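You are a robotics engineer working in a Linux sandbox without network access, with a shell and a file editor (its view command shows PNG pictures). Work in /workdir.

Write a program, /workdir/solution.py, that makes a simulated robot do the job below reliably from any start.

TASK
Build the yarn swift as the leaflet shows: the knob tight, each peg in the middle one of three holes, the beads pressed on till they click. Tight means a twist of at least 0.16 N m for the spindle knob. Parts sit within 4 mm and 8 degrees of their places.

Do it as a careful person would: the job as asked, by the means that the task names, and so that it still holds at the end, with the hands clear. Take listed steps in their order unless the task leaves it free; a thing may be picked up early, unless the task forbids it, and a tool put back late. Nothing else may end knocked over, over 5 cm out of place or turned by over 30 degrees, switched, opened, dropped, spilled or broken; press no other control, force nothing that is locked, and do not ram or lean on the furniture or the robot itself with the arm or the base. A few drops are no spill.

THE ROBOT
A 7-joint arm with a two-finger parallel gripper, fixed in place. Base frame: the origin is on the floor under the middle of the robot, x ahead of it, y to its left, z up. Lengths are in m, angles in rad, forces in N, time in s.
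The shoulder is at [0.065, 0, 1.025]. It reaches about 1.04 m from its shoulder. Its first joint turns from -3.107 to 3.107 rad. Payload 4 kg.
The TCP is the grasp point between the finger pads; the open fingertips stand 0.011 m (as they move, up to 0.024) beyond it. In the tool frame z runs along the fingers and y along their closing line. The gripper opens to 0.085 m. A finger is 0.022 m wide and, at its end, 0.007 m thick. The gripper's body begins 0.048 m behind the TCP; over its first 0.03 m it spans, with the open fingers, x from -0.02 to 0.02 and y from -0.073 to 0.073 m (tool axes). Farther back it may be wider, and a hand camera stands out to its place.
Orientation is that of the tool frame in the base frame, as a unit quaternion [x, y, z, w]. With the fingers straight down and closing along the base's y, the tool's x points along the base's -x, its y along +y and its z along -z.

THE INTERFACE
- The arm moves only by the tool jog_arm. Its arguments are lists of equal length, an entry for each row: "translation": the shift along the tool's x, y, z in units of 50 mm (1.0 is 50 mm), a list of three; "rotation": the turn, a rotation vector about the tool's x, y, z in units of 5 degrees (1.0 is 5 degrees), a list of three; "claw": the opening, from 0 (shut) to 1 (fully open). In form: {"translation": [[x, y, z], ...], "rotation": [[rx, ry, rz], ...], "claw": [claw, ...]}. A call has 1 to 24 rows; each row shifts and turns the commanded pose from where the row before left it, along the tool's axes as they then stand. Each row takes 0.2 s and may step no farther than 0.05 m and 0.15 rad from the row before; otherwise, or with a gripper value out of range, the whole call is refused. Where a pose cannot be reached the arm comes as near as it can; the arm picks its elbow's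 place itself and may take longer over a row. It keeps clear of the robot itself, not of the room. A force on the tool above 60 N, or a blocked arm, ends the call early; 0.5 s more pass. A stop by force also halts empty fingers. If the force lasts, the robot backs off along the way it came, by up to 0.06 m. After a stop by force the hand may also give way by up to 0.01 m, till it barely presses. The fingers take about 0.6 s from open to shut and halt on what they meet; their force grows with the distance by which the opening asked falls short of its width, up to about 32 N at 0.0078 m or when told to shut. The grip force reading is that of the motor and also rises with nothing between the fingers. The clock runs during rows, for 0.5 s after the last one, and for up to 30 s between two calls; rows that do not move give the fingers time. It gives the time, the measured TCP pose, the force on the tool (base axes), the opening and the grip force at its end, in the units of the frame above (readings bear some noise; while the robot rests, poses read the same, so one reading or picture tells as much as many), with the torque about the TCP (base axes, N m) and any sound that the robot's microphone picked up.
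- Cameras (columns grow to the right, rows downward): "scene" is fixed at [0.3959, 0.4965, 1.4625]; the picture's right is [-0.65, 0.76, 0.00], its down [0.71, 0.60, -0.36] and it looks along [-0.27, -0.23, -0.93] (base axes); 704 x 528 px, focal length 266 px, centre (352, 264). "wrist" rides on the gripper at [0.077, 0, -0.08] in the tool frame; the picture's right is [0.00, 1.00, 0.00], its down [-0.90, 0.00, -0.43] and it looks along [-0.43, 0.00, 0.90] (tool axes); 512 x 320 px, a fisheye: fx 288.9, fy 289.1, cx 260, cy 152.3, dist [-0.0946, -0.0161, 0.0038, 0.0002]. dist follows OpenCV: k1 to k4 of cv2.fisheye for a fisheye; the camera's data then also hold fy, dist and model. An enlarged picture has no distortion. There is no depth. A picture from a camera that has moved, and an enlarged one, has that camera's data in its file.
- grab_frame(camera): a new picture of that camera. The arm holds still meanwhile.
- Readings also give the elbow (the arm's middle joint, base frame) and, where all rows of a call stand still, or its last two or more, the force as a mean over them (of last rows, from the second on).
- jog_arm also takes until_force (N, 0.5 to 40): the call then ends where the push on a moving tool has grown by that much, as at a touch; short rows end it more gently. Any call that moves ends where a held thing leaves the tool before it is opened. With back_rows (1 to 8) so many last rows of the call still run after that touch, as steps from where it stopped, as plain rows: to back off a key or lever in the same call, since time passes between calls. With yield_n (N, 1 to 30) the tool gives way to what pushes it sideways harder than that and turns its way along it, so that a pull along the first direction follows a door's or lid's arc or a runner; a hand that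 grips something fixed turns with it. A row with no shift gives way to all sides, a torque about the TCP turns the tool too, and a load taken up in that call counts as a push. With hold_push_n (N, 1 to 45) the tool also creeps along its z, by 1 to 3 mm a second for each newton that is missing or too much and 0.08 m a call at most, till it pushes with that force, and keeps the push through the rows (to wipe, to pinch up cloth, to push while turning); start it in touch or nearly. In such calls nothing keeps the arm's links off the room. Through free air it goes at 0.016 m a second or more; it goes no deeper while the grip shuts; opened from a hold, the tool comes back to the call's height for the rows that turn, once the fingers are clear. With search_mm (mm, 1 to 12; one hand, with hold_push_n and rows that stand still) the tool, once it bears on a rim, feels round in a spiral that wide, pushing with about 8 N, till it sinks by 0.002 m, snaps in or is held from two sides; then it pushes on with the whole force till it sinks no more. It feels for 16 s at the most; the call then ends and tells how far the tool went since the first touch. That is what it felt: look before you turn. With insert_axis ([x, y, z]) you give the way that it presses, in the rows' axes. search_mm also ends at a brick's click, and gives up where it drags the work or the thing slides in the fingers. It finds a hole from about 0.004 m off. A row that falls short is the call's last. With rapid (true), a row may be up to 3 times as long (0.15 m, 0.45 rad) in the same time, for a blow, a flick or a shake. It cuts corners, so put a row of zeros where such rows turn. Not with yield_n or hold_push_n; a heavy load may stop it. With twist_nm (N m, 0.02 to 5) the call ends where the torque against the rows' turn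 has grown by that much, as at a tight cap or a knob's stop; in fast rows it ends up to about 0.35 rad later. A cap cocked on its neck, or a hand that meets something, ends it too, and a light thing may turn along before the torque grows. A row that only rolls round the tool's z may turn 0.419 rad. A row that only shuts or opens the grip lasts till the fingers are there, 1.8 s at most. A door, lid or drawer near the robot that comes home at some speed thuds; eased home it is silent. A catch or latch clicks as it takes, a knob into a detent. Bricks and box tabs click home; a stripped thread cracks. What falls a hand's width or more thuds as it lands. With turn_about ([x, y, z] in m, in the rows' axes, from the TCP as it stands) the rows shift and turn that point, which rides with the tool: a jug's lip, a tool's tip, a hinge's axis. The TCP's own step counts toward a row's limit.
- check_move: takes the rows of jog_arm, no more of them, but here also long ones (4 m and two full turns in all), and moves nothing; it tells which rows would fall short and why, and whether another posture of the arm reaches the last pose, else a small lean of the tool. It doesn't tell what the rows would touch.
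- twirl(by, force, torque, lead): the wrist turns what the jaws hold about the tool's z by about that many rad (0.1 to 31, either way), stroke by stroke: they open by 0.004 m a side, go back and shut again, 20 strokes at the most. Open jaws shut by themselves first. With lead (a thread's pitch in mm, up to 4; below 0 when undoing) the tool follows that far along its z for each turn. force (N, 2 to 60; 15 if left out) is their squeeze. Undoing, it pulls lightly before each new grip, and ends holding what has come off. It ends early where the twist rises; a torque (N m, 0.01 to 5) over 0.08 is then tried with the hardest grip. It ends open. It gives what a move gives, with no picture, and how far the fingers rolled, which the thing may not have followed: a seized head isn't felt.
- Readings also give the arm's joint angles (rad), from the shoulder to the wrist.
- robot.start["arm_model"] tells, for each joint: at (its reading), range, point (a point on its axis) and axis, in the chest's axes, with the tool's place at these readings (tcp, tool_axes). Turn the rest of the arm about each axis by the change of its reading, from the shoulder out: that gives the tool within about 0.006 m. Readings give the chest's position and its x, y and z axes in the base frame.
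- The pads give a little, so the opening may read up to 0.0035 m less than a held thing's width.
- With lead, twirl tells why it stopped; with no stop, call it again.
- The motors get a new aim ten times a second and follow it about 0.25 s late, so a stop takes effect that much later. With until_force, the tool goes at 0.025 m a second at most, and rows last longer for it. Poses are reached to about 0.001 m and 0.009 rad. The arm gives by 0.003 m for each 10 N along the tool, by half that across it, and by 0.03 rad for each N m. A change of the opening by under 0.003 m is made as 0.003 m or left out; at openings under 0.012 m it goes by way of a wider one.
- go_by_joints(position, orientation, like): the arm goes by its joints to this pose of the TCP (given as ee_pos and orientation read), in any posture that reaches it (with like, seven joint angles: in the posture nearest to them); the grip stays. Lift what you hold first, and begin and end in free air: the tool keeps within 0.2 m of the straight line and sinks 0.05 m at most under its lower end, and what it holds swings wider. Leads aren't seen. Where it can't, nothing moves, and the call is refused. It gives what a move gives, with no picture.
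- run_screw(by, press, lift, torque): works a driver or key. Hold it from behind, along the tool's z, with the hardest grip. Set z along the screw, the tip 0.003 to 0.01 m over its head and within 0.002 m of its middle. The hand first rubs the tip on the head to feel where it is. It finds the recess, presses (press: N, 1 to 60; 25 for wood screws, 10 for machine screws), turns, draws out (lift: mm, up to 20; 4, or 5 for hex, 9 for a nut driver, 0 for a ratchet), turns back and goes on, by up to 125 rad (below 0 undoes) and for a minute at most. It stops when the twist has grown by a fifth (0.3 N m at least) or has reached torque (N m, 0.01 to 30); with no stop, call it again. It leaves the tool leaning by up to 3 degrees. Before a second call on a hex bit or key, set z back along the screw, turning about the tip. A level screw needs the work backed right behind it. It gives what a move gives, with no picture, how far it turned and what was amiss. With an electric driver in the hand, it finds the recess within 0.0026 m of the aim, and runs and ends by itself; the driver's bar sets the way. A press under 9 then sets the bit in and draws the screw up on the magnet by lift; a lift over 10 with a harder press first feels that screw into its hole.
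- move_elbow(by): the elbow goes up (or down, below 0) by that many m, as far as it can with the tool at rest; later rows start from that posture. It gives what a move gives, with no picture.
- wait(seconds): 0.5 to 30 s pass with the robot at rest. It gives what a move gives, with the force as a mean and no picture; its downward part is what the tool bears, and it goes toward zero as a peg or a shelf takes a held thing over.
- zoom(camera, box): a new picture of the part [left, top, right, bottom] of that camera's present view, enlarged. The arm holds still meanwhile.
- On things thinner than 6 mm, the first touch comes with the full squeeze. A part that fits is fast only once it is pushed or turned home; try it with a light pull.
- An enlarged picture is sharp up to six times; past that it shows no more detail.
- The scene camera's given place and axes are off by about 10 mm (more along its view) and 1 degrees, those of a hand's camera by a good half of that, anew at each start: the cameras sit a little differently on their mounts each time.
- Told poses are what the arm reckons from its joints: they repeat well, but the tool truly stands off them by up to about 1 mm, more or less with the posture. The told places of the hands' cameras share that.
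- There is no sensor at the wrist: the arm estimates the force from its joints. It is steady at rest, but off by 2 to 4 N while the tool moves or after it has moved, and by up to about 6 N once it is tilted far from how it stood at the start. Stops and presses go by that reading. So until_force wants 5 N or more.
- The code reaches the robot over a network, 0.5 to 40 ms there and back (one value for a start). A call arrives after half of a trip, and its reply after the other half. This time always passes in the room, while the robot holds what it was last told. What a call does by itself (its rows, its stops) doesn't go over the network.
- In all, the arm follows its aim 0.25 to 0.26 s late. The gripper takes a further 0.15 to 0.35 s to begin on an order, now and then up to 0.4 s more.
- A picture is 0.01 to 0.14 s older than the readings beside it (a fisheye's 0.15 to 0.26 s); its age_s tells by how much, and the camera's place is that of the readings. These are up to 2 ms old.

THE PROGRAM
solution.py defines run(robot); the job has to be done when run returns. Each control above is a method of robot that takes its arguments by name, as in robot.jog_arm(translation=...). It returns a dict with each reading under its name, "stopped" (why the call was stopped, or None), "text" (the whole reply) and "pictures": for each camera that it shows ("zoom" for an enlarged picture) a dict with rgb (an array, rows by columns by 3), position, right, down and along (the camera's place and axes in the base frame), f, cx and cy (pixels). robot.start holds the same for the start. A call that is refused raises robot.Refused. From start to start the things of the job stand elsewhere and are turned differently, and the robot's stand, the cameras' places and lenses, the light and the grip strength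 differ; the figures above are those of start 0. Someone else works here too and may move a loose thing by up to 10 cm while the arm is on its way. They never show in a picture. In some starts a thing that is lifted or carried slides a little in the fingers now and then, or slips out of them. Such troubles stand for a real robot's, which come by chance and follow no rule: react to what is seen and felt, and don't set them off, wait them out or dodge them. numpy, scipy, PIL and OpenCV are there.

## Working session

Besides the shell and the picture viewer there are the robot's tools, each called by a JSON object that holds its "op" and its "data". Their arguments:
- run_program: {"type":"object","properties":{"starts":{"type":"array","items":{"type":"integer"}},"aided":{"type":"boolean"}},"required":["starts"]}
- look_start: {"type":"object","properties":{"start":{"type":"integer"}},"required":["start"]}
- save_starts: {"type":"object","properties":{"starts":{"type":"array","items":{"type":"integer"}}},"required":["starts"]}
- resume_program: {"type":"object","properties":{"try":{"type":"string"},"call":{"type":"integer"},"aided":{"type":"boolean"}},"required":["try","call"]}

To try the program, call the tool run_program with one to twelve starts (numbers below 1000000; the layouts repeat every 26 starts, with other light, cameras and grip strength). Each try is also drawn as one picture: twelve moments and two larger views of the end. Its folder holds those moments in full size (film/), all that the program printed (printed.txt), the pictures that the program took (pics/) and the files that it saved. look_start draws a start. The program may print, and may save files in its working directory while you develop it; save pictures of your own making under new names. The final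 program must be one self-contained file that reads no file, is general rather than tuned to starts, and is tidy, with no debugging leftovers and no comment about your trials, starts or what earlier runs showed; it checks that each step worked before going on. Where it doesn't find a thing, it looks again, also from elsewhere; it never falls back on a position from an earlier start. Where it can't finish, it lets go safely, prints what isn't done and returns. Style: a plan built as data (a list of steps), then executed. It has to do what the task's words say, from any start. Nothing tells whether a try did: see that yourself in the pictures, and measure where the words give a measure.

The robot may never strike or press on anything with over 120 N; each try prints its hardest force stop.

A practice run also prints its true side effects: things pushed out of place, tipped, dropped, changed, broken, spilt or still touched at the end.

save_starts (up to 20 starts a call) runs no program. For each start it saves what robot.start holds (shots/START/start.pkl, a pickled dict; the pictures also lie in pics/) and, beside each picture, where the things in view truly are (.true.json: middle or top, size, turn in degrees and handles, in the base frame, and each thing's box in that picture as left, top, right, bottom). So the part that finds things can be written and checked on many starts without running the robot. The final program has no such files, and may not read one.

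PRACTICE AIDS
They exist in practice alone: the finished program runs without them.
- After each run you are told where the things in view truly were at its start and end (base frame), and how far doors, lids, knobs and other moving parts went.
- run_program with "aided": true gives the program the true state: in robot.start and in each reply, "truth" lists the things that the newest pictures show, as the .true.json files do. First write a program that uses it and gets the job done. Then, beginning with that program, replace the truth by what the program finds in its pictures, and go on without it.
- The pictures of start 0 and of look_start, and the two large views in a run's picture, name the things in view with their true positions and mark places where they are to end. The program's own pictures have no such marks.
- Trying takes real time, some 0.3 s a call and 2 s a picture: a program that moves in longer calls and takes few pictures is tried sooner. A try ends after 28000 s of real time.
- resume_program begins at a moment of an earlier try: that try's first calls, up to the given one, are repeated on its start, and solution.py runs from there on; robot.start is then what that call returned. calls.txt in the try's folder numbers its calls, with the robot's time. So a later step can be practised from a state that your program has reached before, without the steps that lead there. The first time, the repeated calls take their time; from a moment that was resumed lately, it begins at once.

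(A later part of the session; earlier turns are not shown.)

```bash
cd /workdir; cat dev/p2.py dev/p3.py
```

```text
# ---------------------------------------------------------------- pictures

def sample(image, pixels):
    pixels = np.asarray(pixels, np.float32)
    return cv2.remap(image, pixels[..., 0], pixels[..., 1], cv2.INTER_LINEAR, borderMode=cv2.BORDER_CONSTANT)


def told_pose(picture):
    axes = np.column_stack([picture["right"], picture["down"], picture["along"]])
    return Pose(np.array(picture["position"], float), Rotation.from_matrix(axes).as_matrix())


def project(lens, points):
    """Pixels of points that are given in the camera's frame."""
    x, y, z = np.moveaxis(points, -1, 0)
    if lens.get("model") == "fisheye":
        r = np.hypot(x, y) + 1e-12
        t = np.minimum(np.arctan2(r, z), 1.4)
        scale = t * np.polyval([*lens["dist"][::-1], 1], t * t) / r
    else:
        scale = 1 / np.maximum(z, 1e-4)
    return np.stack([lens["cx"] + lens["f"] * scale * x, lens["cy"] + lens.get("fy", lens["f"]) * scale * y], -1)


@dataclass(frozen=True)
class Match:
    pose: Pose
    quality: float      # the share of the visible outline that lies on an edge of the picture
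    count: int          # the visible points of the outline


class View:
    """A picture, with the means to lay a part's outline on its edges."""

    def __init__(self, picture, camera, fingers=np.zeros((0, 4))):
        self.picture, self.camera, self.fingers = picture, camera, fingers
        self.rgb = np.ascontiguousarray(picture["rgb"])
        self.slopes = {}

    def pixels(self, points):
        return project(self.picture, self.camera.into(points))

    def unhidden(self):
        """A mask of the pixels that show the room and not the fingers or the lens's dark corners."""
        mask = cv2.erode((self.rgb.max(-1) > 0).astype(np.uint8), np.ones((5, 5), np.uint8))
        centres = self.fingers[:, :3]
        sizes = 1.25 * self.picture["f"] * self.fingers[:, 3] / norm(centres - self.camera.p) + 3
        for centre, size in zip(np.round(self.pixels(centres)).astype(int).tolist(), sizes):
            cv2.circle(mask, centre, int(size), 0, -1)
        return mask

    def slope(self, blur):
        """The picture's gradients along columns and rows, and the size of their noise."""
        if blur not in self.slopes:
            image = cv2.GaussianBlur(16 * np.sqrt(self.rgb.astype(np.float32)), (0, 0), blur)
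            gx, gy = (cv2.Sobel(image, -1, *d) * blur / 8 for d in ((1, 0), (0, 1)))
            self.slopes[blur] = gx, gy, float(np.median(norm(gx[::4, ::4])))
        return self.slopes[blur]

    def shows(self, points, own=(), others=()):
        """Which points are in the picture and not behind the fingers or these solids."""
        uv = self.pixels(points)
        seen = np.all((uv > 3) & (uv < np.array(self.rgb.shape[1::-1]) - 4), -1)
        rays = self.camera.p - points
        length = norm(rays)
        rays = rays / length[:, None]
        to_ball = self.fingers[:, :3] - points[:, None]
        along = np.clip(np.einsum("nkj,nj->nk", to_ball, rays), 0, length[:, None])
        seen &= np.all(norm(to_ball - along[..., None] * rays[:, None]) > self.fingers[:, 3], 1)
        middle = points.mean(0) if len(points) else self.camera.p
        others = [s for s in others if s.distance(middle) < 0.3]
        steps = np.minimum(np.arange(0, 0.16, 0.003), length[seen, None])
        path = points[seen, None] + steps[..., None] * rays[seen, None]
        seen[seen] = (distance_to(own, path).min(1) > -0.6 * MM) & (distance_to(others, path).min(1) > 1.5 * MM)
        return seen

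    def outline(self, kind, pose, others=()):
        """The visible points of a part's outline and their tangents, in the part's frame."""
        edges = kind.outline(pose.into(self.camera.p) / MM)
        points, tangents = np.vstack([e[0] for e in edges]) * MM, np.vstack([e[1] for e in edges])
        seen = self.shows(pose.out(points), Thing(kind, pose).solids(), others)
        return points[seen], tangents[seen]

    def normals(self, pose, points, tangents):
        uv = self.pixels(pose.out(points))
        along = self.pixels(pose.out(points + 1e-4 * tangents)) - uv
        return uv, along[:, ::-1] * (1, -1) / (norm(along)[:, None] + 1e-12)

    def crossing(self, pixels, normals, blur):
        """The gradient's size across and along an edge with these normals."""
        gx, gy, _ = self.slope(blur)
        a, b = sample(gx, pixels), sample(gy, pixels)
        nx, ny = normals[..., :1], normals[..., 1:]
        return norm(a * nx + b * ny), norm(a * ny - b * nx)

    def slide(self, pose, points, tangents, reach):
        """The level shift, up to reach, that lays the outline best on edges, and its score."""
        uv, normals = self.normals(pose, points, tangents)
        middle = pose.out(points).mean(0)
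        per_metre = (self.pixels(middle + MM * np.eye(3)[:2]) - self.pixels(middle)) / MM
        pixel = 1 / norm(per_metre).max()
        blur = float(np.clip(round(reach / pixel / 20), 1.5, 5))
        steps = np.arange(-int(reach / pixel / blur), int(reach / pixel / blur) + 1) * pixel * blur
        shifts = np.stack(np.meshgrid(steps, steps), -1).reshape(-1, 2)
        shifts = shifts[norm(shifts) <= reach]
        scores = []
        for some in np.array_split(shifts, len(shifts) // 2000 + 1):
            across, along = self.crossing(uv + (some @ per_metre)[:, None], normals[None], blur)
            scores.append(np.tanh((across - along) / 10).mean(1))
        scores = np.concatenate(scores)
        return np.append(shifts[scores.argmax()], 0), scores.max()

    def edges_near(self, uv, normals, width):
        """For each outline pixel, the nearest clear edge within width, and whether there is one."""
        offsets = np.arange(-width - 0.5, width + 0.6, 0.5)
        across, along = self.crossing(uv[:, None] + offsets[:, None] * normals[:, None], normals[:, None], 1.0)
        inner = across[:, 1:-1]
        peaks = (inner >= across[:, :-2]) & (inner > across[:, 2:]) & (inner > 1.5 * along[:, 1:-1])
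        peaks &= inner > max(1.5, 3.5 * self.slope(1.0)[2])
        best = (peaks * np.sqrt(inner) * np.exp(-(offsets[1:-1] / width) ** 2)).argmax(1)
        rows = np.arange(len(uv))
        a, b, c = (across[rows, best + k] for k in range(3))
        found = peaks[rows, best]
        offset = offsets[best + 1] + found * 0.25 * (a - c) / np.minimum(a - 2 * b + c, -1e-6)
        return uv + offset[:, None] * normals, found

    def match(self, kind, pose, reach, others=(), give=(5, 5, 0, 0, 0, 0), yaws=(0,), axes=np.eye(3)):
        """Fits a part near pose. give: how far it may shift (mm) and turn (degrees) along these axes."""
        best = (-np.inf, pose)
        for yaw in yaws:
            start = Pose(pose.p, pose.R @ turn(yaw * UP))
            points, tangents = self.outline(kind, start, others)
            if len(points) >= 16:
                shift, score = self.slide(start, points, tangents, reach)
                best = max(best, (score, start + shift), key=lambda b: b[0])
        start = best[1]
        points, tangents = self.outline(kind, start, others)
        if len(points) < 16:
            return Match(pose, 0.0, 0)
        spread = np.array(give) * np.repeat([MM, DEG], 3)
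        free = np.diag(spread)[spread > 0]
        pivot = start.out(points).mean(0)

        def moved(x):
            change = x @ free
            rotation = turn(axes @ change[3:])
            return Pose(pivot + rotation @ (start.p - pivot) + axes @ change[:3], rotation @ start.R)

        x = np.zeros(len(free))
        for width in (5, 3.5, 2.5, 2):
            uv, normals = self.normals(moved(x), points, tangents)
            edges, found = self.edges_near(uv, normals, width)

            def misses(x):
                return ((self.pixels(moved(x).out(points[found])) - edges[found]) * normals[found]).sum(1)

            x = least_squares(lambda x: np.append(misses(x), 0.5 * x), x, loss="soft_l1" if width > 4 else "cauchy",
                              f_scale=0.7, xtol=1e-4, ftol=1e-4).x
        return Match(moved(x), float((np.abs(misses(x)) < 1.2).sum() / len(points)), len(points))


# ---------------------------------------------------------------- the hand

SHOULDER = np.array([0.06, 0.0, 1.025])
UPPER_ARM, FOREARM, WRIST_TO_TCP = 0.4208, 0.3143, 0.3095
JOINT_SENSES = np.array([1, 1, -1, 1, -1, 1, -1])
JOINT_ENDS = np.array([3.05, 2.2, 3.05, 2.9, 3.05, 2.3, 3.05])
SWIVELS = np.arange(-5, 10) * 0.1       # of the elbow to the right, round the line from shoulder to wrist
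WRIST_REACH = (0.29, 0.712)     # from the shoulder, short of the folded and the stretched arm
MAST = np.array([-0.055, 0.16, 0.0])    # the robot's own, which the elbow may meet on a swing to the left
FULL_OPENING = 0.085
PAD_HALF_WIDTH = 0.011


def attitude(yaw, lean):
    """Tool axes with the camera on the side yaw and the fingers leaning out that way."""
    out = heading(yaw)
    x = np.cos(lean) * out + np.sin(lean) * UP
    z = np.sin(lean) * out - np.cos(lean) * UP
    return np.column_stack([x, np.cross(z, x), z])


def yaw_and_lean(axes):
    return np.arctan2(axes[0, 1], -axes[1, 1]), np.arctan2(axes[2, 0], -axes[2, 2])


def bearing(p):
    return np.arctan2(p[1] - SHOULDER[1], p[0] - SHOULDER[0])


def radius(p):
    return norm(flat(p - SHOULDER))


def wrist(tool):
    return tool.p - WRIST_TO_TCP * tool.R[:, 2]


def stretch(tool):
    return norm(wrist(tool) - SHOULDER)


def overreach(tool):
    """How far the wrist would lie outside its working range."""
    return max(0.0, stretch(tool) - WRIST_REACH[1], WRIST_REACH[0] - stretch(tool))


def twist(tool):
    """About how far the last joint would stand from the middle of its range."""
    return abs(wrap(yaw_and_lean(tool.R)[0] - bearing(tool.p)))


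def postures(tool):
    """The joint angles that reach this pose: a row for each swivel and each way to bend the wrist."""
    line, right = (wrist(tool) - SHOULDER) / stretch(tool), heading(bearing(wrist(tool)) - np.pi / 2)
    span = np.clip(stretch(tool), 0.2, UPPER_ARM + FOREARM - MM)
    lift = np.arccos((UPPER_ARM ** 2 + span ** 2 - FOREARM ** 2) / (2 * UPPER_ARM * span))
    bend = np.arccos((span ** 2 - UPPER_ARM ** 2 - FOREARM ** 2) / (2 * UPPER_ARM * FOREARM))
    out = np.outer(np.cos(SWIVELS), np.cross(right, line)) + np.outer(np.sin(SWIVELS), right)
    along, hinge = np.cos(lift) * line + np.sin(lift) * out, np.cross(out, line)
    upper_arm = Rotation.from_matrix(np.stack([np.cross(hinge, along), hinge, along], -1))
    hand = (upper_arm * Rotation.from_rotvec([0, bend, 0])).inv() * Rotation.from_matrix(tool.R * (-1, -1, 1))
    angles = np.column_stack([upper_arm.as_euler("ZYZ"), np.full(len(SWIVELS), bend), hand.as_euler("ZYZ")])
    other_way = angles * (1, 1, 1, 1, 1, -1, 1) + np.pi * np.array([0, 0, 0, 0, 1, 0, 1])
    return wrap(np.vstack([angles, other_way]) * JOINT_SENSES)


def links(angles):
    """The places of the elbow and the wrist and the tool's axes, for each row of joint angles."""
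    angles = angles * JOINT_SENSES
    upper_arm = Rotation.from_euler("ZYZ", angles[:, :3])
    forearm = upper_arm * Rotation.from_euler("Y", angles[:, 3:4])
    elbow = SHOULDER + upper_arm.apply(UPPER_ARM * UP)
    axes = (forearm * Rotation.from_euler("ZYZ", angles[:, 4:])).as_matrix() * (-1, -1, 1)
    return elbow, elbow + forearm.apply(FOREARM * UP), axes


def strain(angles):
    """A cost for each posture that is near a joint's end, a straight shoulder or wrist, or the mast."""
    elbow, end, _ = links(angles)
    to_the_right = np.cross(elbow - SHOULDER, end - SHOULDER)[:, 2] / radius(end)
    upper_arm, forearm = (norm(flat(np.linspace(elbow, to, 12) - MAST)).min(0) for to in (SHOULDER, end))
    wants = [*((0.5 - JOINT_ENDS + np.abs(angles)).T / 0.15), (0.35 - angles[:, 1]) / 0.12,
             (0.6 - np.abs(angles[:, 5])) / 0.25, (0.16 - upper_arm) / 0.012, (0.12 - forearm) / 0.012]
    return (np.maximum(wants, 0) ** 2).sum(0) + ((to_the_right - 0.07) / 0.18) ** 2


def least_strain(tool):
    return strain(postures(tool)).min()


def fingertip(opening):
    """How far the fingertips stand beyond the TCP; the fingers swing on parallel links."""
    return np.sqrt(0.05715 ** 2 - (0.0366 - (FULL_OPENING - opening) / 2) ** 2) - 0.0331


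def finger_balls(opening):
    """Balls (x, y, z, radius) that cover the fingers, in the tool's frame."""
    tip, y = fingertip(opening), opening / 2
    balls = [(x, y + 0.0036, tip - back, 0.0045) for x in (-0.0075, 0, 0.0075) for back in np.arange(4, 40, 6) * MM]
    for x in (-0.006, 0.006):
        balls += [(x, y + 0.011, tip - 0.026, 0.008), (x, y + 0.014, tip - 0.038, 0.011),
                  (x, y + 0.02, tip - 0.052, 0.013), (x, 0.039 + y / 2, -0.052, 0.015), (x, 0.052, -0.072, 0.016)]
    balls = np.array(balls)
    return np.vstack([balls, balls * (1, -1, 1, 1)])


BODY_BALLS = np.array([(0, y, -0.066, 0.021) for y in (-0.03, -0.01, 0.01, 0.03)]
                      + [(0, 0, -back, 0.046) for back in np.arange(0.115, 0.33, 0.03)]
                      + [(0.08, 0, -0.095, 0.028), (0.055, 0, -0.115, 0.025), (0.06, 0, -0.16, 0.04)])


def hand_balls(opening):
    return np.vstack([finger_balls(opening), BODY_BALLS])


def room(solids, tools, balls):
    """The least distance between these solids and these balls, for each pose of the tool."""
    centres = np.array([tool.out(balls[:, :3]) for tool in tools])
    return np.minimum((distance_to(solids, centres) - balls[:, 3]).min(1), 1.0)


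def straight(start, goal, step=0.03):
    shift, rotation = goal.p - start.p, turn_between(start.R, goal.R)
    count = int(np.ceil(max(norm(shift) / step, norm(rotation) / 0.12, 1)))
    return [Pose(start.p + k * shift, start.R @ turn(k * rotation)) for k in np.arange(1, count + 1) / count]


def swing(start, goal, angles):
    """The poses of a swing round the shoulder that keeps the wrist, now at these joint angles, from winding up."""
    def polar(tool, near):
        yaw, lean = yaw_and_lean(tool.R)
        angle = bearing(tool.p)
        return np.array([radius(tool.p), angle, tool.p[2], near + wrap(yaw - angle - near), lean])

    begin = polar(start, angles[4] + angles[6])
    change = polar(goal, 0.0) - begin
    length = norm(change[:3] * (1, max(begin[0], begin[0] + change[0]), 1))
    count = int(np.ceil(max(length / 0.03, np.hypot(change[1] + change[3], change[4]) / 0.11, 1)))
    return [Pose(at_height(SHOULDER + r * heading(angle), z), attitude(angle + roll, lean))
            for r, angle, z, roll, lean in begin + np.arange(1, count + 1)[:, None] / count * change]


def within_reach(tool, farthest=1.0):
    """The pose, shifted toward or away from the shoulder till the arm reaches it."""
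    inward = -heading(bearing(tool.p))
    tool = tool + max(0.0, radius(tool.p) - farthest) * inward
    while stretch(tool) > WRIST_REACH[1] and radius(tool.p) > 0.35:
        tool = tool + 0.005 * inward
    while stretch(tool) < WRIST_REACH[0]:
        tool = tool + -0.005 * inward
    return tool


class Hand:
    """Moves the tool and keeps its latest readings."""

    def __init__(self, robot):
        self.robot = robot
        self.opening = FULL_OPENING
        self.holding = 0.0      # the width of what the fingers hold
        self.heard = ""
        self.note(robot.start)
        self.aim = self.pose    # the commanded pose, from which the tool gives way under a load

    def note(self, reply):
        self.reply = reply
        self.pose = Pose(np.array(reply["ee_pos"], float), Rotation.from_quat(reply["orientation"]).as_matrix())
        self.angles = np.array(reply["joint angles"], float)
        self.force = np.array(reply["ft_force"], float)
        self.width = reply["width"]
        self.heard += str(reply.get("heard", ""))
        if reply.get("stopped") or any(key.startswith("out of reach") for key in reply):
            self.aim = self.pose
        if self.width < self.holding - 0.007:
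            self.holding = 0.0
            raise Trouble("the part slipped out of the fingers")
        return not reply.get("stopped")

    def follow(self, path, still=0, **guard):
        """Runs through these poses, a row each. False if the move was stopped."""
        path = [self.aim, *(straight(self.aim, path[0], 0.045) if path else []), *path[1:]]
        path += path[-1:] * still
        for first in range(0, len(path) - 1, 24):
            poses = path[first:first + 25]
            rows = [a.inverse() @ b for a, b in zip(poses, poses[1:])]
            self.aim = poses[-1]
            if not self.note(self.robot.jog_arm(
                    translation=[(s.p / 0.05).tolist() for s in rows],
                    rotation=[(turn_between(np.eye(3), s.R) / (5 * DEG)).tolist() for s in rows],
                    claw=[float(self.opening / FULL_OPENING)] * len(rows), **guard)):
                return False
        return True

    def line(self, goal, step=0.03, **options):
        return self.follow(straight(self.aim, goal, step), **options)

    def shift(self, by, step=0.03, **options):
        return self.line(self.aim + by, step, **options)

    def settle(self, goal, point=np.zeros(3), within=0.45 * MM):
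        """Brings a point that rides with the tool to where goal puts it, as nearly as the joints allow."""
        for attempt in range(7):
            miss = goal.out(point) - self.pose.out(point)
            askew = norm(turn_between(self.pose.R, goal.R))
            if norm(flat(miss)) < within + attempt * 0.05 * MM and abs(miss[2]) < 1.5 * MM and askew < 0.013:
                return
            target = self.aim + miss * (0.7 if norm(miss) < 1.5 * MM else 1)
            if askew > 0.01:
                target = self.aim @ self.pose.inverse() @ goal
            if not self.line(target, 0.005, still=2, until_force=14):
                break
        if norm(goal.out(point) - self.pose.out(point)) > 3 * MM:
            raise Trouble("the hand doesn't get to its place")

    def hop(self, tool, angles):
        """Goes by the joints to this pose, in this posture. False if the move was stopped."""
        try:
            reply = self.robot.go_by_joints(position=tool.p.tolist(), like=angles.tolist(),
                                            orientation=Rotation.from_matrix(tool.R).as_quat().tolist())
        except self.robot.Refused:
            return self.line(tool)
        self.aim = tool
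        return self.note(reply)

    def set_opening(self, opening):
        self.opening = float(np.clip(opening, 0, FULL_OPENING))
        self.holding = 0.0
        self.follow([], still=1)

    def rest(self, seconds=0.5):
        self.note(self.robot.wait(seconds=seconds))


class Eye:
    """Takes pictures with the hand camera, whose true mount on the hand is found by calibration."""

    def __init__(self, hand):
        self.hand = hand
        self.lens = hand.robot.start["pictures"]["wrist"]
        told = hand.pose.inverse() @ told_pose(self.lens)
        self.axes = Pose(np.zeros(3), told.R)
        self.mount = self.axes.inverse() @ told

    def camera(self, tool):
        return tool @ self.axes @ self.mount

    def tool_for(self, target, yaw, lean, distance, aside=(0, 0)):
        """The tool's pose that has target at this distance before the camera, off its axis by aside."""
        tool = Pose(np.zeros(3), attitude(yaw, lean))
        return tool + (target - self.camera(tool).out([*aside, distance]))

    def view(self, picture, tool, camera):
        balls = np.vstack([finger_balls(self.hand.width), BODY_BALLS[:4]])
        balls[:, :3] = tool.out(balls[:, :3])
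        return View(picture, camera, balls)

    def foresee(self, tool):
        """A view from this pose, good for asking what it would show."""
        return self.view(self.lens, tool, self.camera(tool))

    def taken(self, picture):
        return self.view(picture, self.hand.pose, Pose(self.hand.pose.p, told_pose(picture).R) @ self.mount)

    def wide(self):
        self.hand.rest()
        return self.taken(self.hand.robot.grab_frame(camera="wrist")["pictures"]["wrist"])

    def look(self, points, margin=0.01):
        """An enlarged picture of these points and what lies within margin of them."""
        self.hand.rest()
        around = (np.reshape(points, (-1, 1, 3)) + margin * heading(np.arange(8) * np.pi / 4)).reshape(-1, 3)
        uv = self.foresee(self.hand.pose).pixels(around)
        size = np.array(self.lens["rgb"].shape[1::-1], float)
        low, high = np.clip(uv.min(0), 0, size), np.clip(uv.max(0), 0, size)
        half = np.clip((high - low).max() / 2, 40, size[1] / 2)
        middle = np.clip((low + high) / 2, half, size - half)
        box = [*(middle - half).tolist(), *(middle + half).tolist()]
        return self.taken(self.hand.robot.zoom(camera="wrist", box=box)["pictures"]["zoom"])

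    def calibrate(self, sightings):
        """Fits the mount to (camera, point) pairs: one point of known height, as each view placed it."""
        frames = [camera @ self.mount.inverse() for camera, _ in sightings]
        seen = np.array([camera.into(point) for camera, point in sightings])
        rough = np.median([point for _, point in sightings], 0)

        def mount(x):
            return self.mount @ Pose(x[:3] * MM, turn(x[3:6] * MM))

        def misses(x):
            point = at_height(rough[:2] + x[6:] * MM, TABLE + DISC.size[2] * MM)
            rays = np.array([(frame @ mount(x)).into(point) for frame in frames])
            return (rays - seen * rays[:, 2:] / seen[:, 2:])[:, :2] / MM

        x = least_squares(lambda x: np.append(misses(x), x[:6] / 50), np.zeros(8), loss="soft_l1", f_scale=0.3).x
        if np.percentile(norm(misses(x)), 75) > 0.8:
            raise Trouble("the views of the calibration don't agree")
        self.mount = mount(x)
```

```bash
cd /workdir; cat dev/p4.py dev/p5.py dev/dbg.py; cat dev/st.sh
```

```text
# ---------------------------------------------------------------- the table

CELL = 0.002
GRID = np.stack(np.meshgrid(np.arange(-0.95, 1.1, CELL), np.arange(-1.0, 1.0, CELL), [TABLE + 0.006]), -1)[:, :, 0]


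def grown(mask, by):
    size = 2 * int(round(by / CELL)) + 1
    return cv2.dilate(mask.astype(np.uint8), cv2.getStructuringElement(cv2.MORPH_ELLIPSE, (size, size))) > 0


def shrunk(mask, by):
    return ~grown(~mask, by)


def patches(mask, least):
    """The connected parts of a mask that cover at least this area."""
    count, labels, stats, _ = cv2.connectedComponentsWithStats(mask.astype(np.uint8), connectivity=4)
    return [labels == k for k in range(1, count) if stats[k, cv2.CC_STAT_AREA] * CELL ** 2 >= least]


@dataclass(frozen=True)
class Blob:
    pose: Pose          # its middle, with x along its length
    length: float
    breadth: float
    colour: np.ndarray


class Map:
    """A picture laid out on the plane of the table."""

    def __init__(self, view, reach=0.42):
        self.view = view
        column, row = np.round((view.camera.p - GRID[0, 0])[:2] / CELL).astype(int)
        cells = int(reach / CELL)
        self.window = np.s_[max(row - cells, 0):row + cells, max(column - cells, 0):column + cells]
        self.points = GRID[self.window]
        pixels = view.pixels(self.points)
        rgb = cv2.blur(sample(view.rgb, pixels).astype(np.float32), (2, 2)) + 4
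        self.seen = (sample(view.unhidden(), pixels) > 0) & (view.camera.into(self.points)[..., 2] > 0)
        blueness = np.log(rgb[..., 2] / rgb[..., :2].max(-1))
        bluish = self.seen & (blueness > 0.04)
        if not bluish.any():
            raise Trouble("the table isn't in view")
        self.bare = self.seen & (blueness > 0.3 * np.median(blueness[bluish]))
        self.colours = rgb / np.median(rgb[bluish].mean(-1))

    def beneath(self, point):
        """Whether the camera looks down steeply enough on this point."""
        return norm(flat(point - self.view.camera.p)) < 0.9 * (self.view.camera.p[2] - TABLE)

    def cover(self, solids):
        """The cells that these solids hide."""
        eye = self.view.camera.p
        mask = np.zeros(self.seen.shape, np.uint8)
        for solid in solids:
            rays = solid.surface() - eye
            cast = eye + rays * (self.points[0, 0, 2] - eye[2]) / np.minimum(rays[:, 2:], -0.02)
            cells = np.round((cast - self.points[0, 0])[:, :2] / CELL).astype(np.int32)
            cv2.fillConvexPoly(mask, cv2.convexHull(cells), 1)
        return mask > 0

    def blobs(self, solids):
        """What lies on the table beneath the camera, besides these solids."""
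        known = grown(self.cover(solids), 0.004)
        strange = grown(shrunk(self.seen & ~self.bare & ~known, CELL), CELL)
        for patch in patches(strange, 1.2e-4):
            rim = grown(patch, 0.006) & ~grown(patch, CELL) & self.seen & ~known
            if patch.sum() * CELL ** 2 < 0.035 and rim.any() and self.bare[rim].mean() > 0.6:
                middle, sides, angle = cv2.minAreaRect(self.points[patch][:, :2].astype(np.float32))
                yaw = angle * DEG + (sides[1] > sides[0]) * np.pi / 2
                if self.beneath(at_height(middle, TABLE)):
                    yield Blob(upright(at_height(middle, TABLE), yaw), max(sides) + CELL, min(sides) + CELL,
                               np.median(self.colours[patch], 0))

    def paper_edge(self):
        """Points where a large bright sheet borders on the bare table."""
        bright = self.seen & ~self.bare & (self.colours[..., 1] > 1.15)
        sheets = [grown(patch, 0.004) & self.bare for patch in patches(grown(bright, CELL), 0.022)]
        return self.points[np.any([np.zeros_like(bright), *sheets], 0)]


def leaflet_solids(edge):
    """The leaning leaflet, from points on its border, most of which lie along its foot."""
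    if len(edge) < 100:
        return []

    def best_line(yaw):
        depth = edge @ heading(yaw)
        counts, bounds = np.histogram(depth, np.arange(depth.min(), depth.max() + 0.016, 0.008))
        return counts.max(), yaw, bounds[counts.argmax()] + 0.004

    _, yaw, depth = max(best_line(yaw) for yaw in bearing(edge.mean(0)) + np.arange(-50, 50, 0.5) * DEG)
    foot = upright(at_height(depth * heading(yaw), TABLE), yaw)
    along = foot.into(edge)
    ends = np.percentile(along[np.abs(along[:, 0]) < 0.006, 1], [1, 99])
    board = Pose(np.array([0, ends.mean(), 0]), turn([0, -60 * DEG, 0])) @ Pose(np.array([0.15, 0, -0.06]))
    return [Solid(foot @ board, np.array([0.16, max(np.ptp(ends) / 2, 0.44 - np.ptp(ends) / 2) + 0.01, 0.06]))]


def guesses(kind, blob):
    """The poses in which a part of this kind could make this blob, or a blob of which this is a part."""
    length, breadth, height = np.array(kind.size) * MM
    along = blob.pose.R[:, 0]
    if not kind.colour(blob.colour):
        return []
    if kind is PEG:
        if not (0.06 < blob.length < 0.125 and blob.breadth < 0.024):
            return []
        return [lying(kind, blob.pose.p + way * (blob.length / 2 - height), way) for way in (along, -along)]
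    if length > 2 * breadth:
        if not (0.15 < blob.length < 1.1 * length and 0.8 < blob.breadth / breadth < 1.9):
            return []
        return [blob.pose + way * (blob.length - length) / 2 for way in (along, -along)]
    if not (0.75 < blob.length / length < 1.2 + 0.8 * height / length and blob.breadth > 0.4 * breadth):
        return []
    turns = np.linspace(0, kind.period, int(kind.period / (11 * DEG)), endpoint=False) if kind.period else [0]
    return [upright(blob.pose.p, blob.pose.yaw + by) for by in turns]


def lying(kind, foot, way):
    """The pose of a round part on its side, with its x axis down and its top toward way."""
    return Pose(at_height(foot, TABLE + kind.size[1] / 2 * MM), np.column_stack([-UP, np.cross(way, -UP), way]))


def sight(view, kind, pose, reach, others=()):
    """Fits a part that rests in this pose but for a level shift and a turn about the vertical."""
    turns = kind.period > 0 or pose.tilt > 0.5
    match = view.match(kind, pose, reach, others, give=(5, 5, 3, 0, 0, 8 * turns))
    ray = match.pose.out(kind.size[2] * MM * UP) - view.camera.p
    return replace(match, pose=match.pose + ray * (pose.p[2] - match.pose.p[2]) / ray[2])


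class Scene:
    """What is known to stand on the table."""

    def __init__(self, eye):
        self.eye = eye
        self.things = []
        self.held = None
        self.leaflet = []
        self.paper_edge = np.zeros((0, 3))
        self.table = np.zeros(GRID.shape[:2], bool)

    def of(self, kind):
        return [thing for thing in self.things if thing.kind is kind]

    def loose(self, *kinds):
        return [t for t in self.things if t.kind in (kinds or KINDS) and not t.fitted and t is not self.held]

    def missing(self):
        return [kind for kind in KINDS if len(self.of(kind)) < kind.count]

    def forget(self, thing):
        self.things = [other for other in self.things if other is not thing]

    def solids(self, *but):
        return self.leaflet + [s for thing in self.things if thing not in (self.held, *but) for s in thing.solids()]

    def notice(self, charting=False):
        """Looks round: forgets the loose things that are gone from their places and finds the new ones."""
        chart = Map(self.eye.wide())
        if charting:
            self.table[chart.window] |= chart.bare
            self.paper_edge = np.vstack([self.paper_edge, chart.paper_edge()])
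            self.leaflet = leaflet_solids(self.paper_edge)
        for thing in self.loose():
            place = shrunk(chart.cover(thing.solids()), 0.004)
            open_to_view = place & chart.seen & ~grown(chart.cover(self.solids(thing)), 0.004)
            if open_to_view.sum() > max(12, 0.3 * place.sum()) and chart.bare[open_to_view].mean() > 0.45:
                self.forget(thing)
        for blob in chart.blobs(self.solids()):
            self.identify(blob, [kind for kind in KINDS if kind is not PEG])
        for rack in self.of(RACK):
            if PEG in self.missing() and chart.beneath(rack.pose.p):
                self.count_pegs(rack)
            for blob in chart.blobs(self.solids()) if PEG in self.missing() else []:
                self.identify(blob, [PEG])

    def identify(self, blob, kinds):
        open_kinds = [kind for kind in kinds if sum(thing.fitted for thing in self.of(kind)) < kind.count]
        trials = [(kind, pose) for kind in open_kinds for pose in guesses(kind, blob)]
        if trials:
            ends = blob.pose.out([(way * (blob.length - blob.breadth) / 2, 0, 0.01) for way in (-1, 1)])
            view = self.eye.look(ends, blob.breadth / 2 + 0.025)
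            self.add(*max(((kind, sight(view, kind, pose, 0.016, self.solids())) for kind, pose in trials),
                          key=lambda trial: trial[1].quality))

    def count_pegs(self, rack):
        view = self.eye.look([rack.pose.p, rack.pose.p + 0.106 * UP], 0.05)
        for hole in rack.pose.out(RACK_HOLES):
            if all(norm(flat(peg.pose.p - hole)) > 0.02 for peg in self.of(PEG)):
                self.add(PEG, sight(view, PEG, Pose(hole), 0.004, self.solids()))

    def add(self, kind, match):
        if match.quality >= 0.5 and match.count >= 25:
            for earlier in self.loose(kind):
                if kind.count == 1 or norm(earlier.pose.p - match.pose.p) < kind.size[1] * MM:
                    self.forget(earlier)
            self.things.append(Thing(kind, match.pose))


# ---------------------------------------------------------------- planning

CRUISE = TABLE + 0.135      # nothing loose stands this high
TABLETOP = Solid(Pose(TABLE * UP), np.array([2, 2, 0.022]))    # with whatever may lie flat on it
FINGER_PLAY = 0.011         # the fingers open this much wider than a part
PEG_RADIUS = 0.140          # the middle one of an arm's three holes
ARM_HEIGHT = 0.062
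ANY_LEAN = (25, 35, 15, 50)
LYING_LEANS = (62, 70, 78)
SURVEY = [(0.44, 25, by) for by in (-45, -15, 15, 45)] + [(0.62, 40, by) for by in (45, 15, -15, -45)]
SECOND_LOOKS = [(0.56, 30, by) for by in (-60, -30, 0, 30, 60)] + [(0.38, 20, by) for by in (30, 0, -30)]
CALIBRATION = [(0, 25, 0.28, (0, 0)), (0, 25, 0.15, (0, 0)), (0, 25, 0.17, (0.07, -0.02)),
               (0, 25, 0.17, (-0.07, -0.02)), (0, 42, 0.17, (0, 0)), (65, 20, 0.17, (0, 0)), (130, 8, 0.18, (0, 0)),
               (0, 3, 0.17, (0, 0.02)), (-55, 20, 0.17, (0, 0)), (-110, 8, 0.18, (0, 0))]


def grip(kind, lean):
    """The tool's pose in the frame of a part that it holds with the fingers leaning this much from its axis."""
    axes = attitude(0, lean)
    inset = min(PAD_HALF_WIDTH, 0.002 / max(np.tan(lean), 1e-3))
    deeper = kind.width / 2 - 7 if lean > 60 * DEG else 0
    corner = np.array([kind.grip[0] + deeper, 0, kind.grip[1]]) * MM - (inset, 0, 0)
    return Pose(corner - axes @ (-PAD_HALF_WIDTH, 0, fingertip(kind.width * MM)), axes)


def spun(pose, period):
    """The poses that look like this one."""
    if pose.tilt > 0.5:
        return [pose]
    period = period or 15 * DEG
    return [pose @ upright(np.zeros(3), by) for by in np.arange(round(2 * np.pi / period)) * period]


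def awkwardness(tools, clearance):
    """A cost for working in these poses with this much room; infinite where it can't be done."""
    if clearance < 0.002 or twist(tools[0]) > 136 * DEG or any(overreach(tool) > 0 for tool in tools):
        return np.inf
    strained = least_strain(tools[0])
    if strained > 16:
        return np.inf
    return (twist(tools[0]) / (60 * DEG)) ** 2 + 0.4 * strained + (max(0.0, 0.014 - clearance) / 0.004) ** 2


@dataclass(frozen=True)
class Pick:
    cost: float
    part: Pose          # the part's pose, turned so that its y axis lies along the closing line
    tool: Pose
    way_out: np.ndarray


def plan_pick(thing, leans, solids, extra=lambda tool, hold: 0.0):
    """The handiest way to take a thing, or None. extra(tool, hold) adds to the cost."""
    kind = thing.kind
    balls = hand_balls(kind.width * MM + FINGER_PLAY)
    solids = [s for s in solids if s.distance(thing.pose.p) < 0.35]
    carried = np.column_stack([Thing(kind, Pose(np.zeros(3))).surface(), np.zeros(len(thing.surface()))])
    picks = []
    for rank, lean in enumerate(np.array(leans if thing.pose.tilt < 0.5 else LYING_LEANS) * DEG):
        hold = grip(kind, lean).inverse()
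        for part in spun(thing.pose, kind.period):
            tool = part @ hold.inverse()
            for way_out in [0.06 * UP] + [-0.09 * tool.R[:, 2]] * bool(30 * DEG < lean < 60 * DEG):
                shifts = [k * way_out for k in (0, 0.25, 0.5, 0.75, 1)] + [way_out + k * UP for k in (0.03, 0.06, 0.1)]
                tools = [tool + shift for shift in shifts]
                if np.isfinite(awkwardness(tools[:5], 1.0)):
                    above = [s for s in solids if s.pose.p[2] > thing.top[2]]
                    clearance = min(room(solids, tools, balls).min(),
                                    room(above, [part + shift for shift in shifts], carried).min())
                    cost = 0.7 * rank + (way_out[2] != 0.06) + awkwardness(tools[:5], clearance) + extra(tool, hold)
                    picks.append(Pick(cost, part, tool, way_out))
    return min((pick for pick in picks if np.isfinite(pick.cost)), key=lambda pick: pick.cost, default=None)


def plan_seat(kind, hold, seat, rise, solids, square=False):
    """The handiest turn of a part that is lowered by rise into seat, and its cost.

    With square, the fingers had best close along or across the seat's x: aslant, they set the cross turning.
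    """
    balls = hand_balls(kind.width * MM + FINGER_PLAY)
    solids = [s for s in solids if s.distance(seat.p) < 0.35]
    options = []
    for part in spun(seat, kind.period if kind is not KNOB else 0):
        tools = [(part + k * rise * UP) @ hold.inverse() for k in (0, 0.5, 1)]
        if np.isfinite(awkwardness(tools, 1.0)):
            aslant = square * np.sin(2 * (part.yaw - seat.yaw)) ** 2
            options.append((awkwardness(tools, room(solids, tools, balls).min()) + 4 * aslant, part))
    return min(options, key=lambda option: option[0], default=(np.inf, None))


def swift_at(cross):
    """The things of a finished swift whose pale arm has this yaw."""
    ends = [cross.p + PEG_RADIUS * heading(cross.yaw + k * np.pi / 2) for k in range(4)]
    return ([Thing(BASE, cross)]
            + [Thing(DARK_ARM, upright(cross.p + ARM_HEIGHT * UP, cross.yaw + by)) for by in (0, np.pi / 2)]
            + [Thing(kind, Pose(end + z * UP)) for end in ends for kind, z in ((PEG, 0.068), (DISC, 0.084), (BEAD, 0.16))])


def plan_swift(scene):
    """Where the swift is to stand and how its cross is to lie: within reach and clear of what stays."""
    base, small = scene.of(BASE)[0], scene.loose(BEARING, WASHER, COLLAR, KNOB, DISC, BEAD)
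    lasting = scene.solids(base, *small)
    tall = scene.solids(base, *small, *scene.loose(PALE_ARM, DARK_ARM))
    shifts = [np.zeros(3)] + [far * heading(k * np.pi / 8) for far in (0.015, 0.03, 0.043, 0.07) for k in range(16)]
    options = []
    for shift in shifts:
        spot = base.pose.p + shift
        rim = spot + 0.076 * heading(np.arange(24) * np.pi / 12) + 0.004 * UP
        if shift.any() and distance_to(lasting, rim).min() < 0.006:
            continue
        cost = 3 * shift.any() + 30 * norm(shift) + 20 * (norm(shift) > 0.05)
        cost += sum(norm(thing.pose.p - spot) < 0.105 for thing in small) * shift.any()
        cost += 3000 * overreach(upright(spot + 0.112 * UP) @ grip(KNOB, 0))
        for yaw in bearing(spot) - np.arange(0, 90, 5) * DEG:
            cross = upright(spot, yaw)
            clearance = distance_to(tall, np.vstack([arm.surface() for arm in swift_at(cross)[1:3]])).min()
            beside = np.abs(cross.into(np.array([thing.pose.p for thing in small]))[:, :2])
            covered = ((beside.min(1) < 0.055) & (beside.max(1) < 0.24)).sum()
            options.append((cost + covered + (max(0.0, 0.04 - clearance) / 0.008) ** 2
                            + 3 * (wrap(yaw - bearing(spot) + np.pi / 4)) ** 2, cross))
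    return min(options, key=lambda option: option[0])[1]


def plan_turn(cross, angle, solids):
    """The handiest grip on an end of the cross for turning it by this angle."""
    balls = hand_balls(CROSS.width * MM + FINGER_PLAY)

    def cost(tool):
        tools = [about(cross.p, k * angle) @ tool + rise * UP for k in (0, 0.5, 1) for rise in (0, 0.03, 0.06)]
        return awkwardness(tools, room(solids, tools, balls).min())

    arms = spun(cross + ARM_HEIGHT * UP, CROSS.period)
    tool = min((arm @ grip(CROSS, lean * DEG) for arm in arms for lean in (25, 40)), key=cost)
    if not np.isfinite(cost(tool)):
        raise Trouble("the fingers can't get at the cross")
    return tool


def plan_spot(scene, thing, solids):
    """The nearest free place on the table where a thing is easy to take again."""
    spots = GRID[::8, ::8][shrunk(grown(scene.table, 0.004), 0.06)[::8, ::8]]
    spots = spots[(radius(spots) > 0.42) & (radius(spots) < 0.68)]
    gaps = np.minimum(distance_to(solids, spots), distance_to(solids, spots + 0.07 * UP) - 0.03)
    costs = norm(spots - thing.pose.p) + 20 * np.maximum(0, thing.kind.size[0] / 2 * MM + 0.04 - gaps)
    if not len(spots) or gaps[costs.argmin()] < thing.kind.size[0] / 2 * MM + 0.012:
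        raise Trouble("there is no free place on the table")
    return upright(at_height(spots[costs.argmin()], TABLE), thing.pose.yaw)


def plan_route(hand, goal, balls, solids):
    """A clear way for the tool: straight there if that is short, else up, round the shoulder and down."""
    start = hand.pose
    ends = room(solids, [start, goal], balls)
    lowest = [(tool.out(balls[:, :3])[:, 2] - balls[:, 3]).min() for tool in (start, goal)]
    if min(lowest) > CRUISE or norm(flat(goal.p - start.p)) < 0.08:
        path = swing(start, goal, hand.angles)
        if room(solids, path, balls).min() > np.clip(ends.min() - 0.002, 0.004, 0.015):
            return path
    level = max(tool.p[2] + max(0.0, CRUISE - low) for tool, low in zip((start, goal), lowest))
    routes = []
    for farthest in (1.0, 0.68, 0.58, 0.48):
        for z in level + np.arange(5) * 0.03:
            a, b = (within_reach(Pose(at_height(tool.p, z), tool.R), farthest) for tool in (start, goal))
            rise, fall = (highest_above(tool, z) for tool in (start, goal))
            legs = (straight(start, rise, 0.015) + straight(rise, a), swing(a, b, hand.angles),
                    straight(b, fall) + straight(fall, goal, 0.015))
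            needs = (np.clip(ends[0] - 0.002, -0.01, 0.005), 0.02, np.clip(ends[1] - 0.002, -0.01, 0.005))
            spare = min(room(solids, leg, balls).min() - need for leg, need in zip(legs, needs))
            routes.append((spare, sum(legs, [])))
            if spare > 0:
                return routes[-1][1]
    spare, route = max(routes, key=lambda option: option[0])
    if spare < -0.006:
        raise Trouble("there is no clear way")
    return route


def plan_postures(angles, route):
    """The smoothest and least strained postures along a route, from these joint angles on."""
    costs, paths = np.zeros(1), angles[None, None]
    for tool in route:
        options = postures(tool)
        totals = costs + 4 * ((options[:, None] - paths[:, -1]) ** 2).sum(-1)
        costs = totals.min(1) + strain(options) * (3 if tool is route[-1] else 0.3)
        paths = np.concatenate([paths[totals.argmin(1)], options[:, None]], 1)
    return paths[costs.argmin(), 1:]


def plan_hop(hand, route, slack):
    """How many poses of a route one move by the joints can cover within their slack, and its last posture."""
    path = plan_postures(hand.angles, route)
    corners = np.array([(0, 0, 0), (0.08, 0, -0.1), (0, 0.07, 0), (0, -0.07, 0)])
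    marks = np.array([tool.out(corners) for tool in (hand.pose, *route)])
    for count in range(len(route), 0, -1):
        angles = np.linspace(hand.angles, path[count - 1], 2 * count + 1)
        _, end, axes = links(angles)
        misses = end[:, None] + (corners + WRIST_TO_TCP * UP) @ axes.transpose(0, 2, 1)
        misses -= (marks[np.arange(2 * count + 1) // 2] + marks[np.arange(1, 2 * count + 2) // 2]) / 2
        misses -= np.linspace(misses[0], misses[-1], len(misses))
        if (np.all(norm(misses[1:]).max(1) < np.repeat(slack[:count], 2)) and np.ptp(angles, axis=0).max() < 1.5
                and strain(angles).max() < strain(np.vstack([hand.angles, path[:count]])).max() + 5):
            return count, path[count - 1]
    return 0, None


def highest_above(tool, z):
    """The pose raised toward this height as far as the arm reaches."""
    while z > tool.p[2] and stretch(Pose(at_height(tool.p, z), tool.R)) > WRIST_REACH[1] + 0.008:
        z -= 0.005
    return Pose(at_height(tool.p, z), tool.R)



# ---- dev only
import pickle as _pk, os as _os
np.set_printoptions(precision=2, suppress=True, linewidth=170)
_LOG = {'n': 0, 'verbose': False}
_m = View.match
def _match(self, kind, pose, reach, others=(), give=(5,5,0,0,0,0), yaws=(0,), axes=np.eye(3)):
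    r = _m(self, kind, pose, reach, others, give, yaws, axes)
    if not hasattr(self, 'no'):
        _LOG['n'] += 1; self.no = _LOG['n']; self.calls = []; self.over = self.rgb.copy()
    pl = lambda q: (q.p, q.R)
    self.calls.append(dict(kind=kind.name, pose=pl(pose), reach=reach, others=[(pl(s.pose), s.half, s.round) for s in others], give=give, yaws=yaws, axes=axes, out=pl(r.pose), q=r.quality))
    if _LOG.get('save', True):
        P, _ = self.outline(kind, r.pose, others)
        for u in (self.pixels(r.pose.out(P)) if len(P) else []):
            cv2.circle(self.over, tuple(np.round(u).astype(int).tolist()), 1, (255, 0, 255) if r.quality > .5 else (255, 255, 0), -1)
        im = self.over.copy(); cv2.putText(im, str(self.no), (4, 20), 0, .7, (0, 255, 0), 2)
        cv2.imwrite('v%03d.jpg' % self.no, im[..., ::-1])
        _pk.dump(dict(picture={k: v for k, v in self.picture.items() if k != 'rgb'}, png=cv2.imencode('.png', self.rgb)[1], camera=pl(self.camera), fingers=self.fingers, calls=self.calls), open('v%03d.pkl' % self.no, 'wb'))
    if not _LOG.get('quiet'):
        print('   v%d %s q%.2f n%d at' % (self.no, kind.name, r.quality, r.count), (r.pose.p - TABLE*UP) / MM, 'd', (r.pose.p - pose.p) / MM, 'rot', Rotation.from_matrix(r.pose.R @ pose.R.T).as_rotvec() / DEG)
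    return r
View.match = _match
_n = Hand.note
def _note(self, reply):
    ok = _n(self, reply)
    extra = {k: v for k, v in reply.items() if k not in ('truth','pictures','text','stopped','time_s','ee_pos','orientation','ft_force','moment','width','grip_force','joint angles','elbow','chest position','chest axes','arm_model','mean force','stops so far') and not k.startswith(('joints allow','stopped in','taken','hardest press'))}
    if _LOG['verbose'] or not ok or extra:
        print('   t%.1f' % reply['time_s'], (self.pose.p - TABLE*UP) / MM, 'F', self.force, 'w%.1f' % (self.width / MM), 'el', (np.array(reply['elbow'])*1000).astype(int), 'q', np.round(reply['joint angles'], 1), (reply['stopped'] or '')[:70], extra or '')
    return ok
Hand.note = _note
def tru(robot, name, r=None):
    return [t for t in (r or robot.start)['truth'] if t['name'] == name]
def report(robot, *names):
    T = robot.grab_frame(camera='scene')['truth']
    for t in T:
        if t['name'] in names: print('   TRUE', t['name'], t['centre'], t['foot_top_z'], 'yaw', t['yaw'], 'tilt', t['tilt'])
_TRUTH = []
_n2 = Hand.note
def _note2(self, reply):
    for t in reply.get('truth', []) or []:
        _TRUTH[:] = [u for u in _TRUTH if not (u['name'] == t['name'] and norm(np.subtract(u['centre'], t['centre'])) < .005)] + [t]
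    return _n2(self, reply)
Hand.note = _note2
_co = Builder.attempt
def _carry(self, step):
    print('== %s  t=%.0f' % (step.title, self.hand.reply['time_s']))
    r = _co(self, step)
    if step.action is Builder.calibrate:
        print('   mount', self.eye.mount.p / MM, turn_between(np.eye(3), self.eye.mount.R) / MM)
    if step.action in (Builder.find_parts, Builder.make_room):
        for t in self.scene.things: print('   THING', t.kind.name, t.pose.p / MM, '%.1f' % (t.pose.yaw / DEG))
        _pk.dump([(t.kind.name, t.pose.p, t.pose.R) for t in self.scene.things], open('things_%s.pkl' % step.action.__name__, 'wb'))
    if step.title == _LOG.get('until'): raise Lost('dev stop')
    return r
Builder.attempt = _carry
_run = run
def run(robot):
    import sys, traceback, io
    class Tee:
        def __init__(s): s.f = open('log.txt', 'w')
        def write(s, x): s.f.write(x); s.f.flush()
        def flush(s): pass
    out, sys.stdout = sys.stdout, Tee()
    try: _run(robot)
    except Exception: traceback.print_exc(file=sys.stdout)
    sys.stdout = out
    L = open('log.txt').read().splitlines()
    print('\n'.join([l[:150] for l in L if not l.startswith(('  ', '==', 'Not done'))][-8:]))
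#!/bin/bash
# usage: st.sh RUN  -> short story of each start
cd /workdir; for d in runs/$1_start*; do echo "#### $d: $(grep '^==' $d/log.txt | tail -1)"; grep -v '^  \|^==\|^Not done' $d/log.txt | cut -c1-130 | uniq -c | head -${2:-12}; grep -c "out of reach\|blocked\|leant" $d/log.txt | sed 's/^/   reach-or-block lines: /'; done
```

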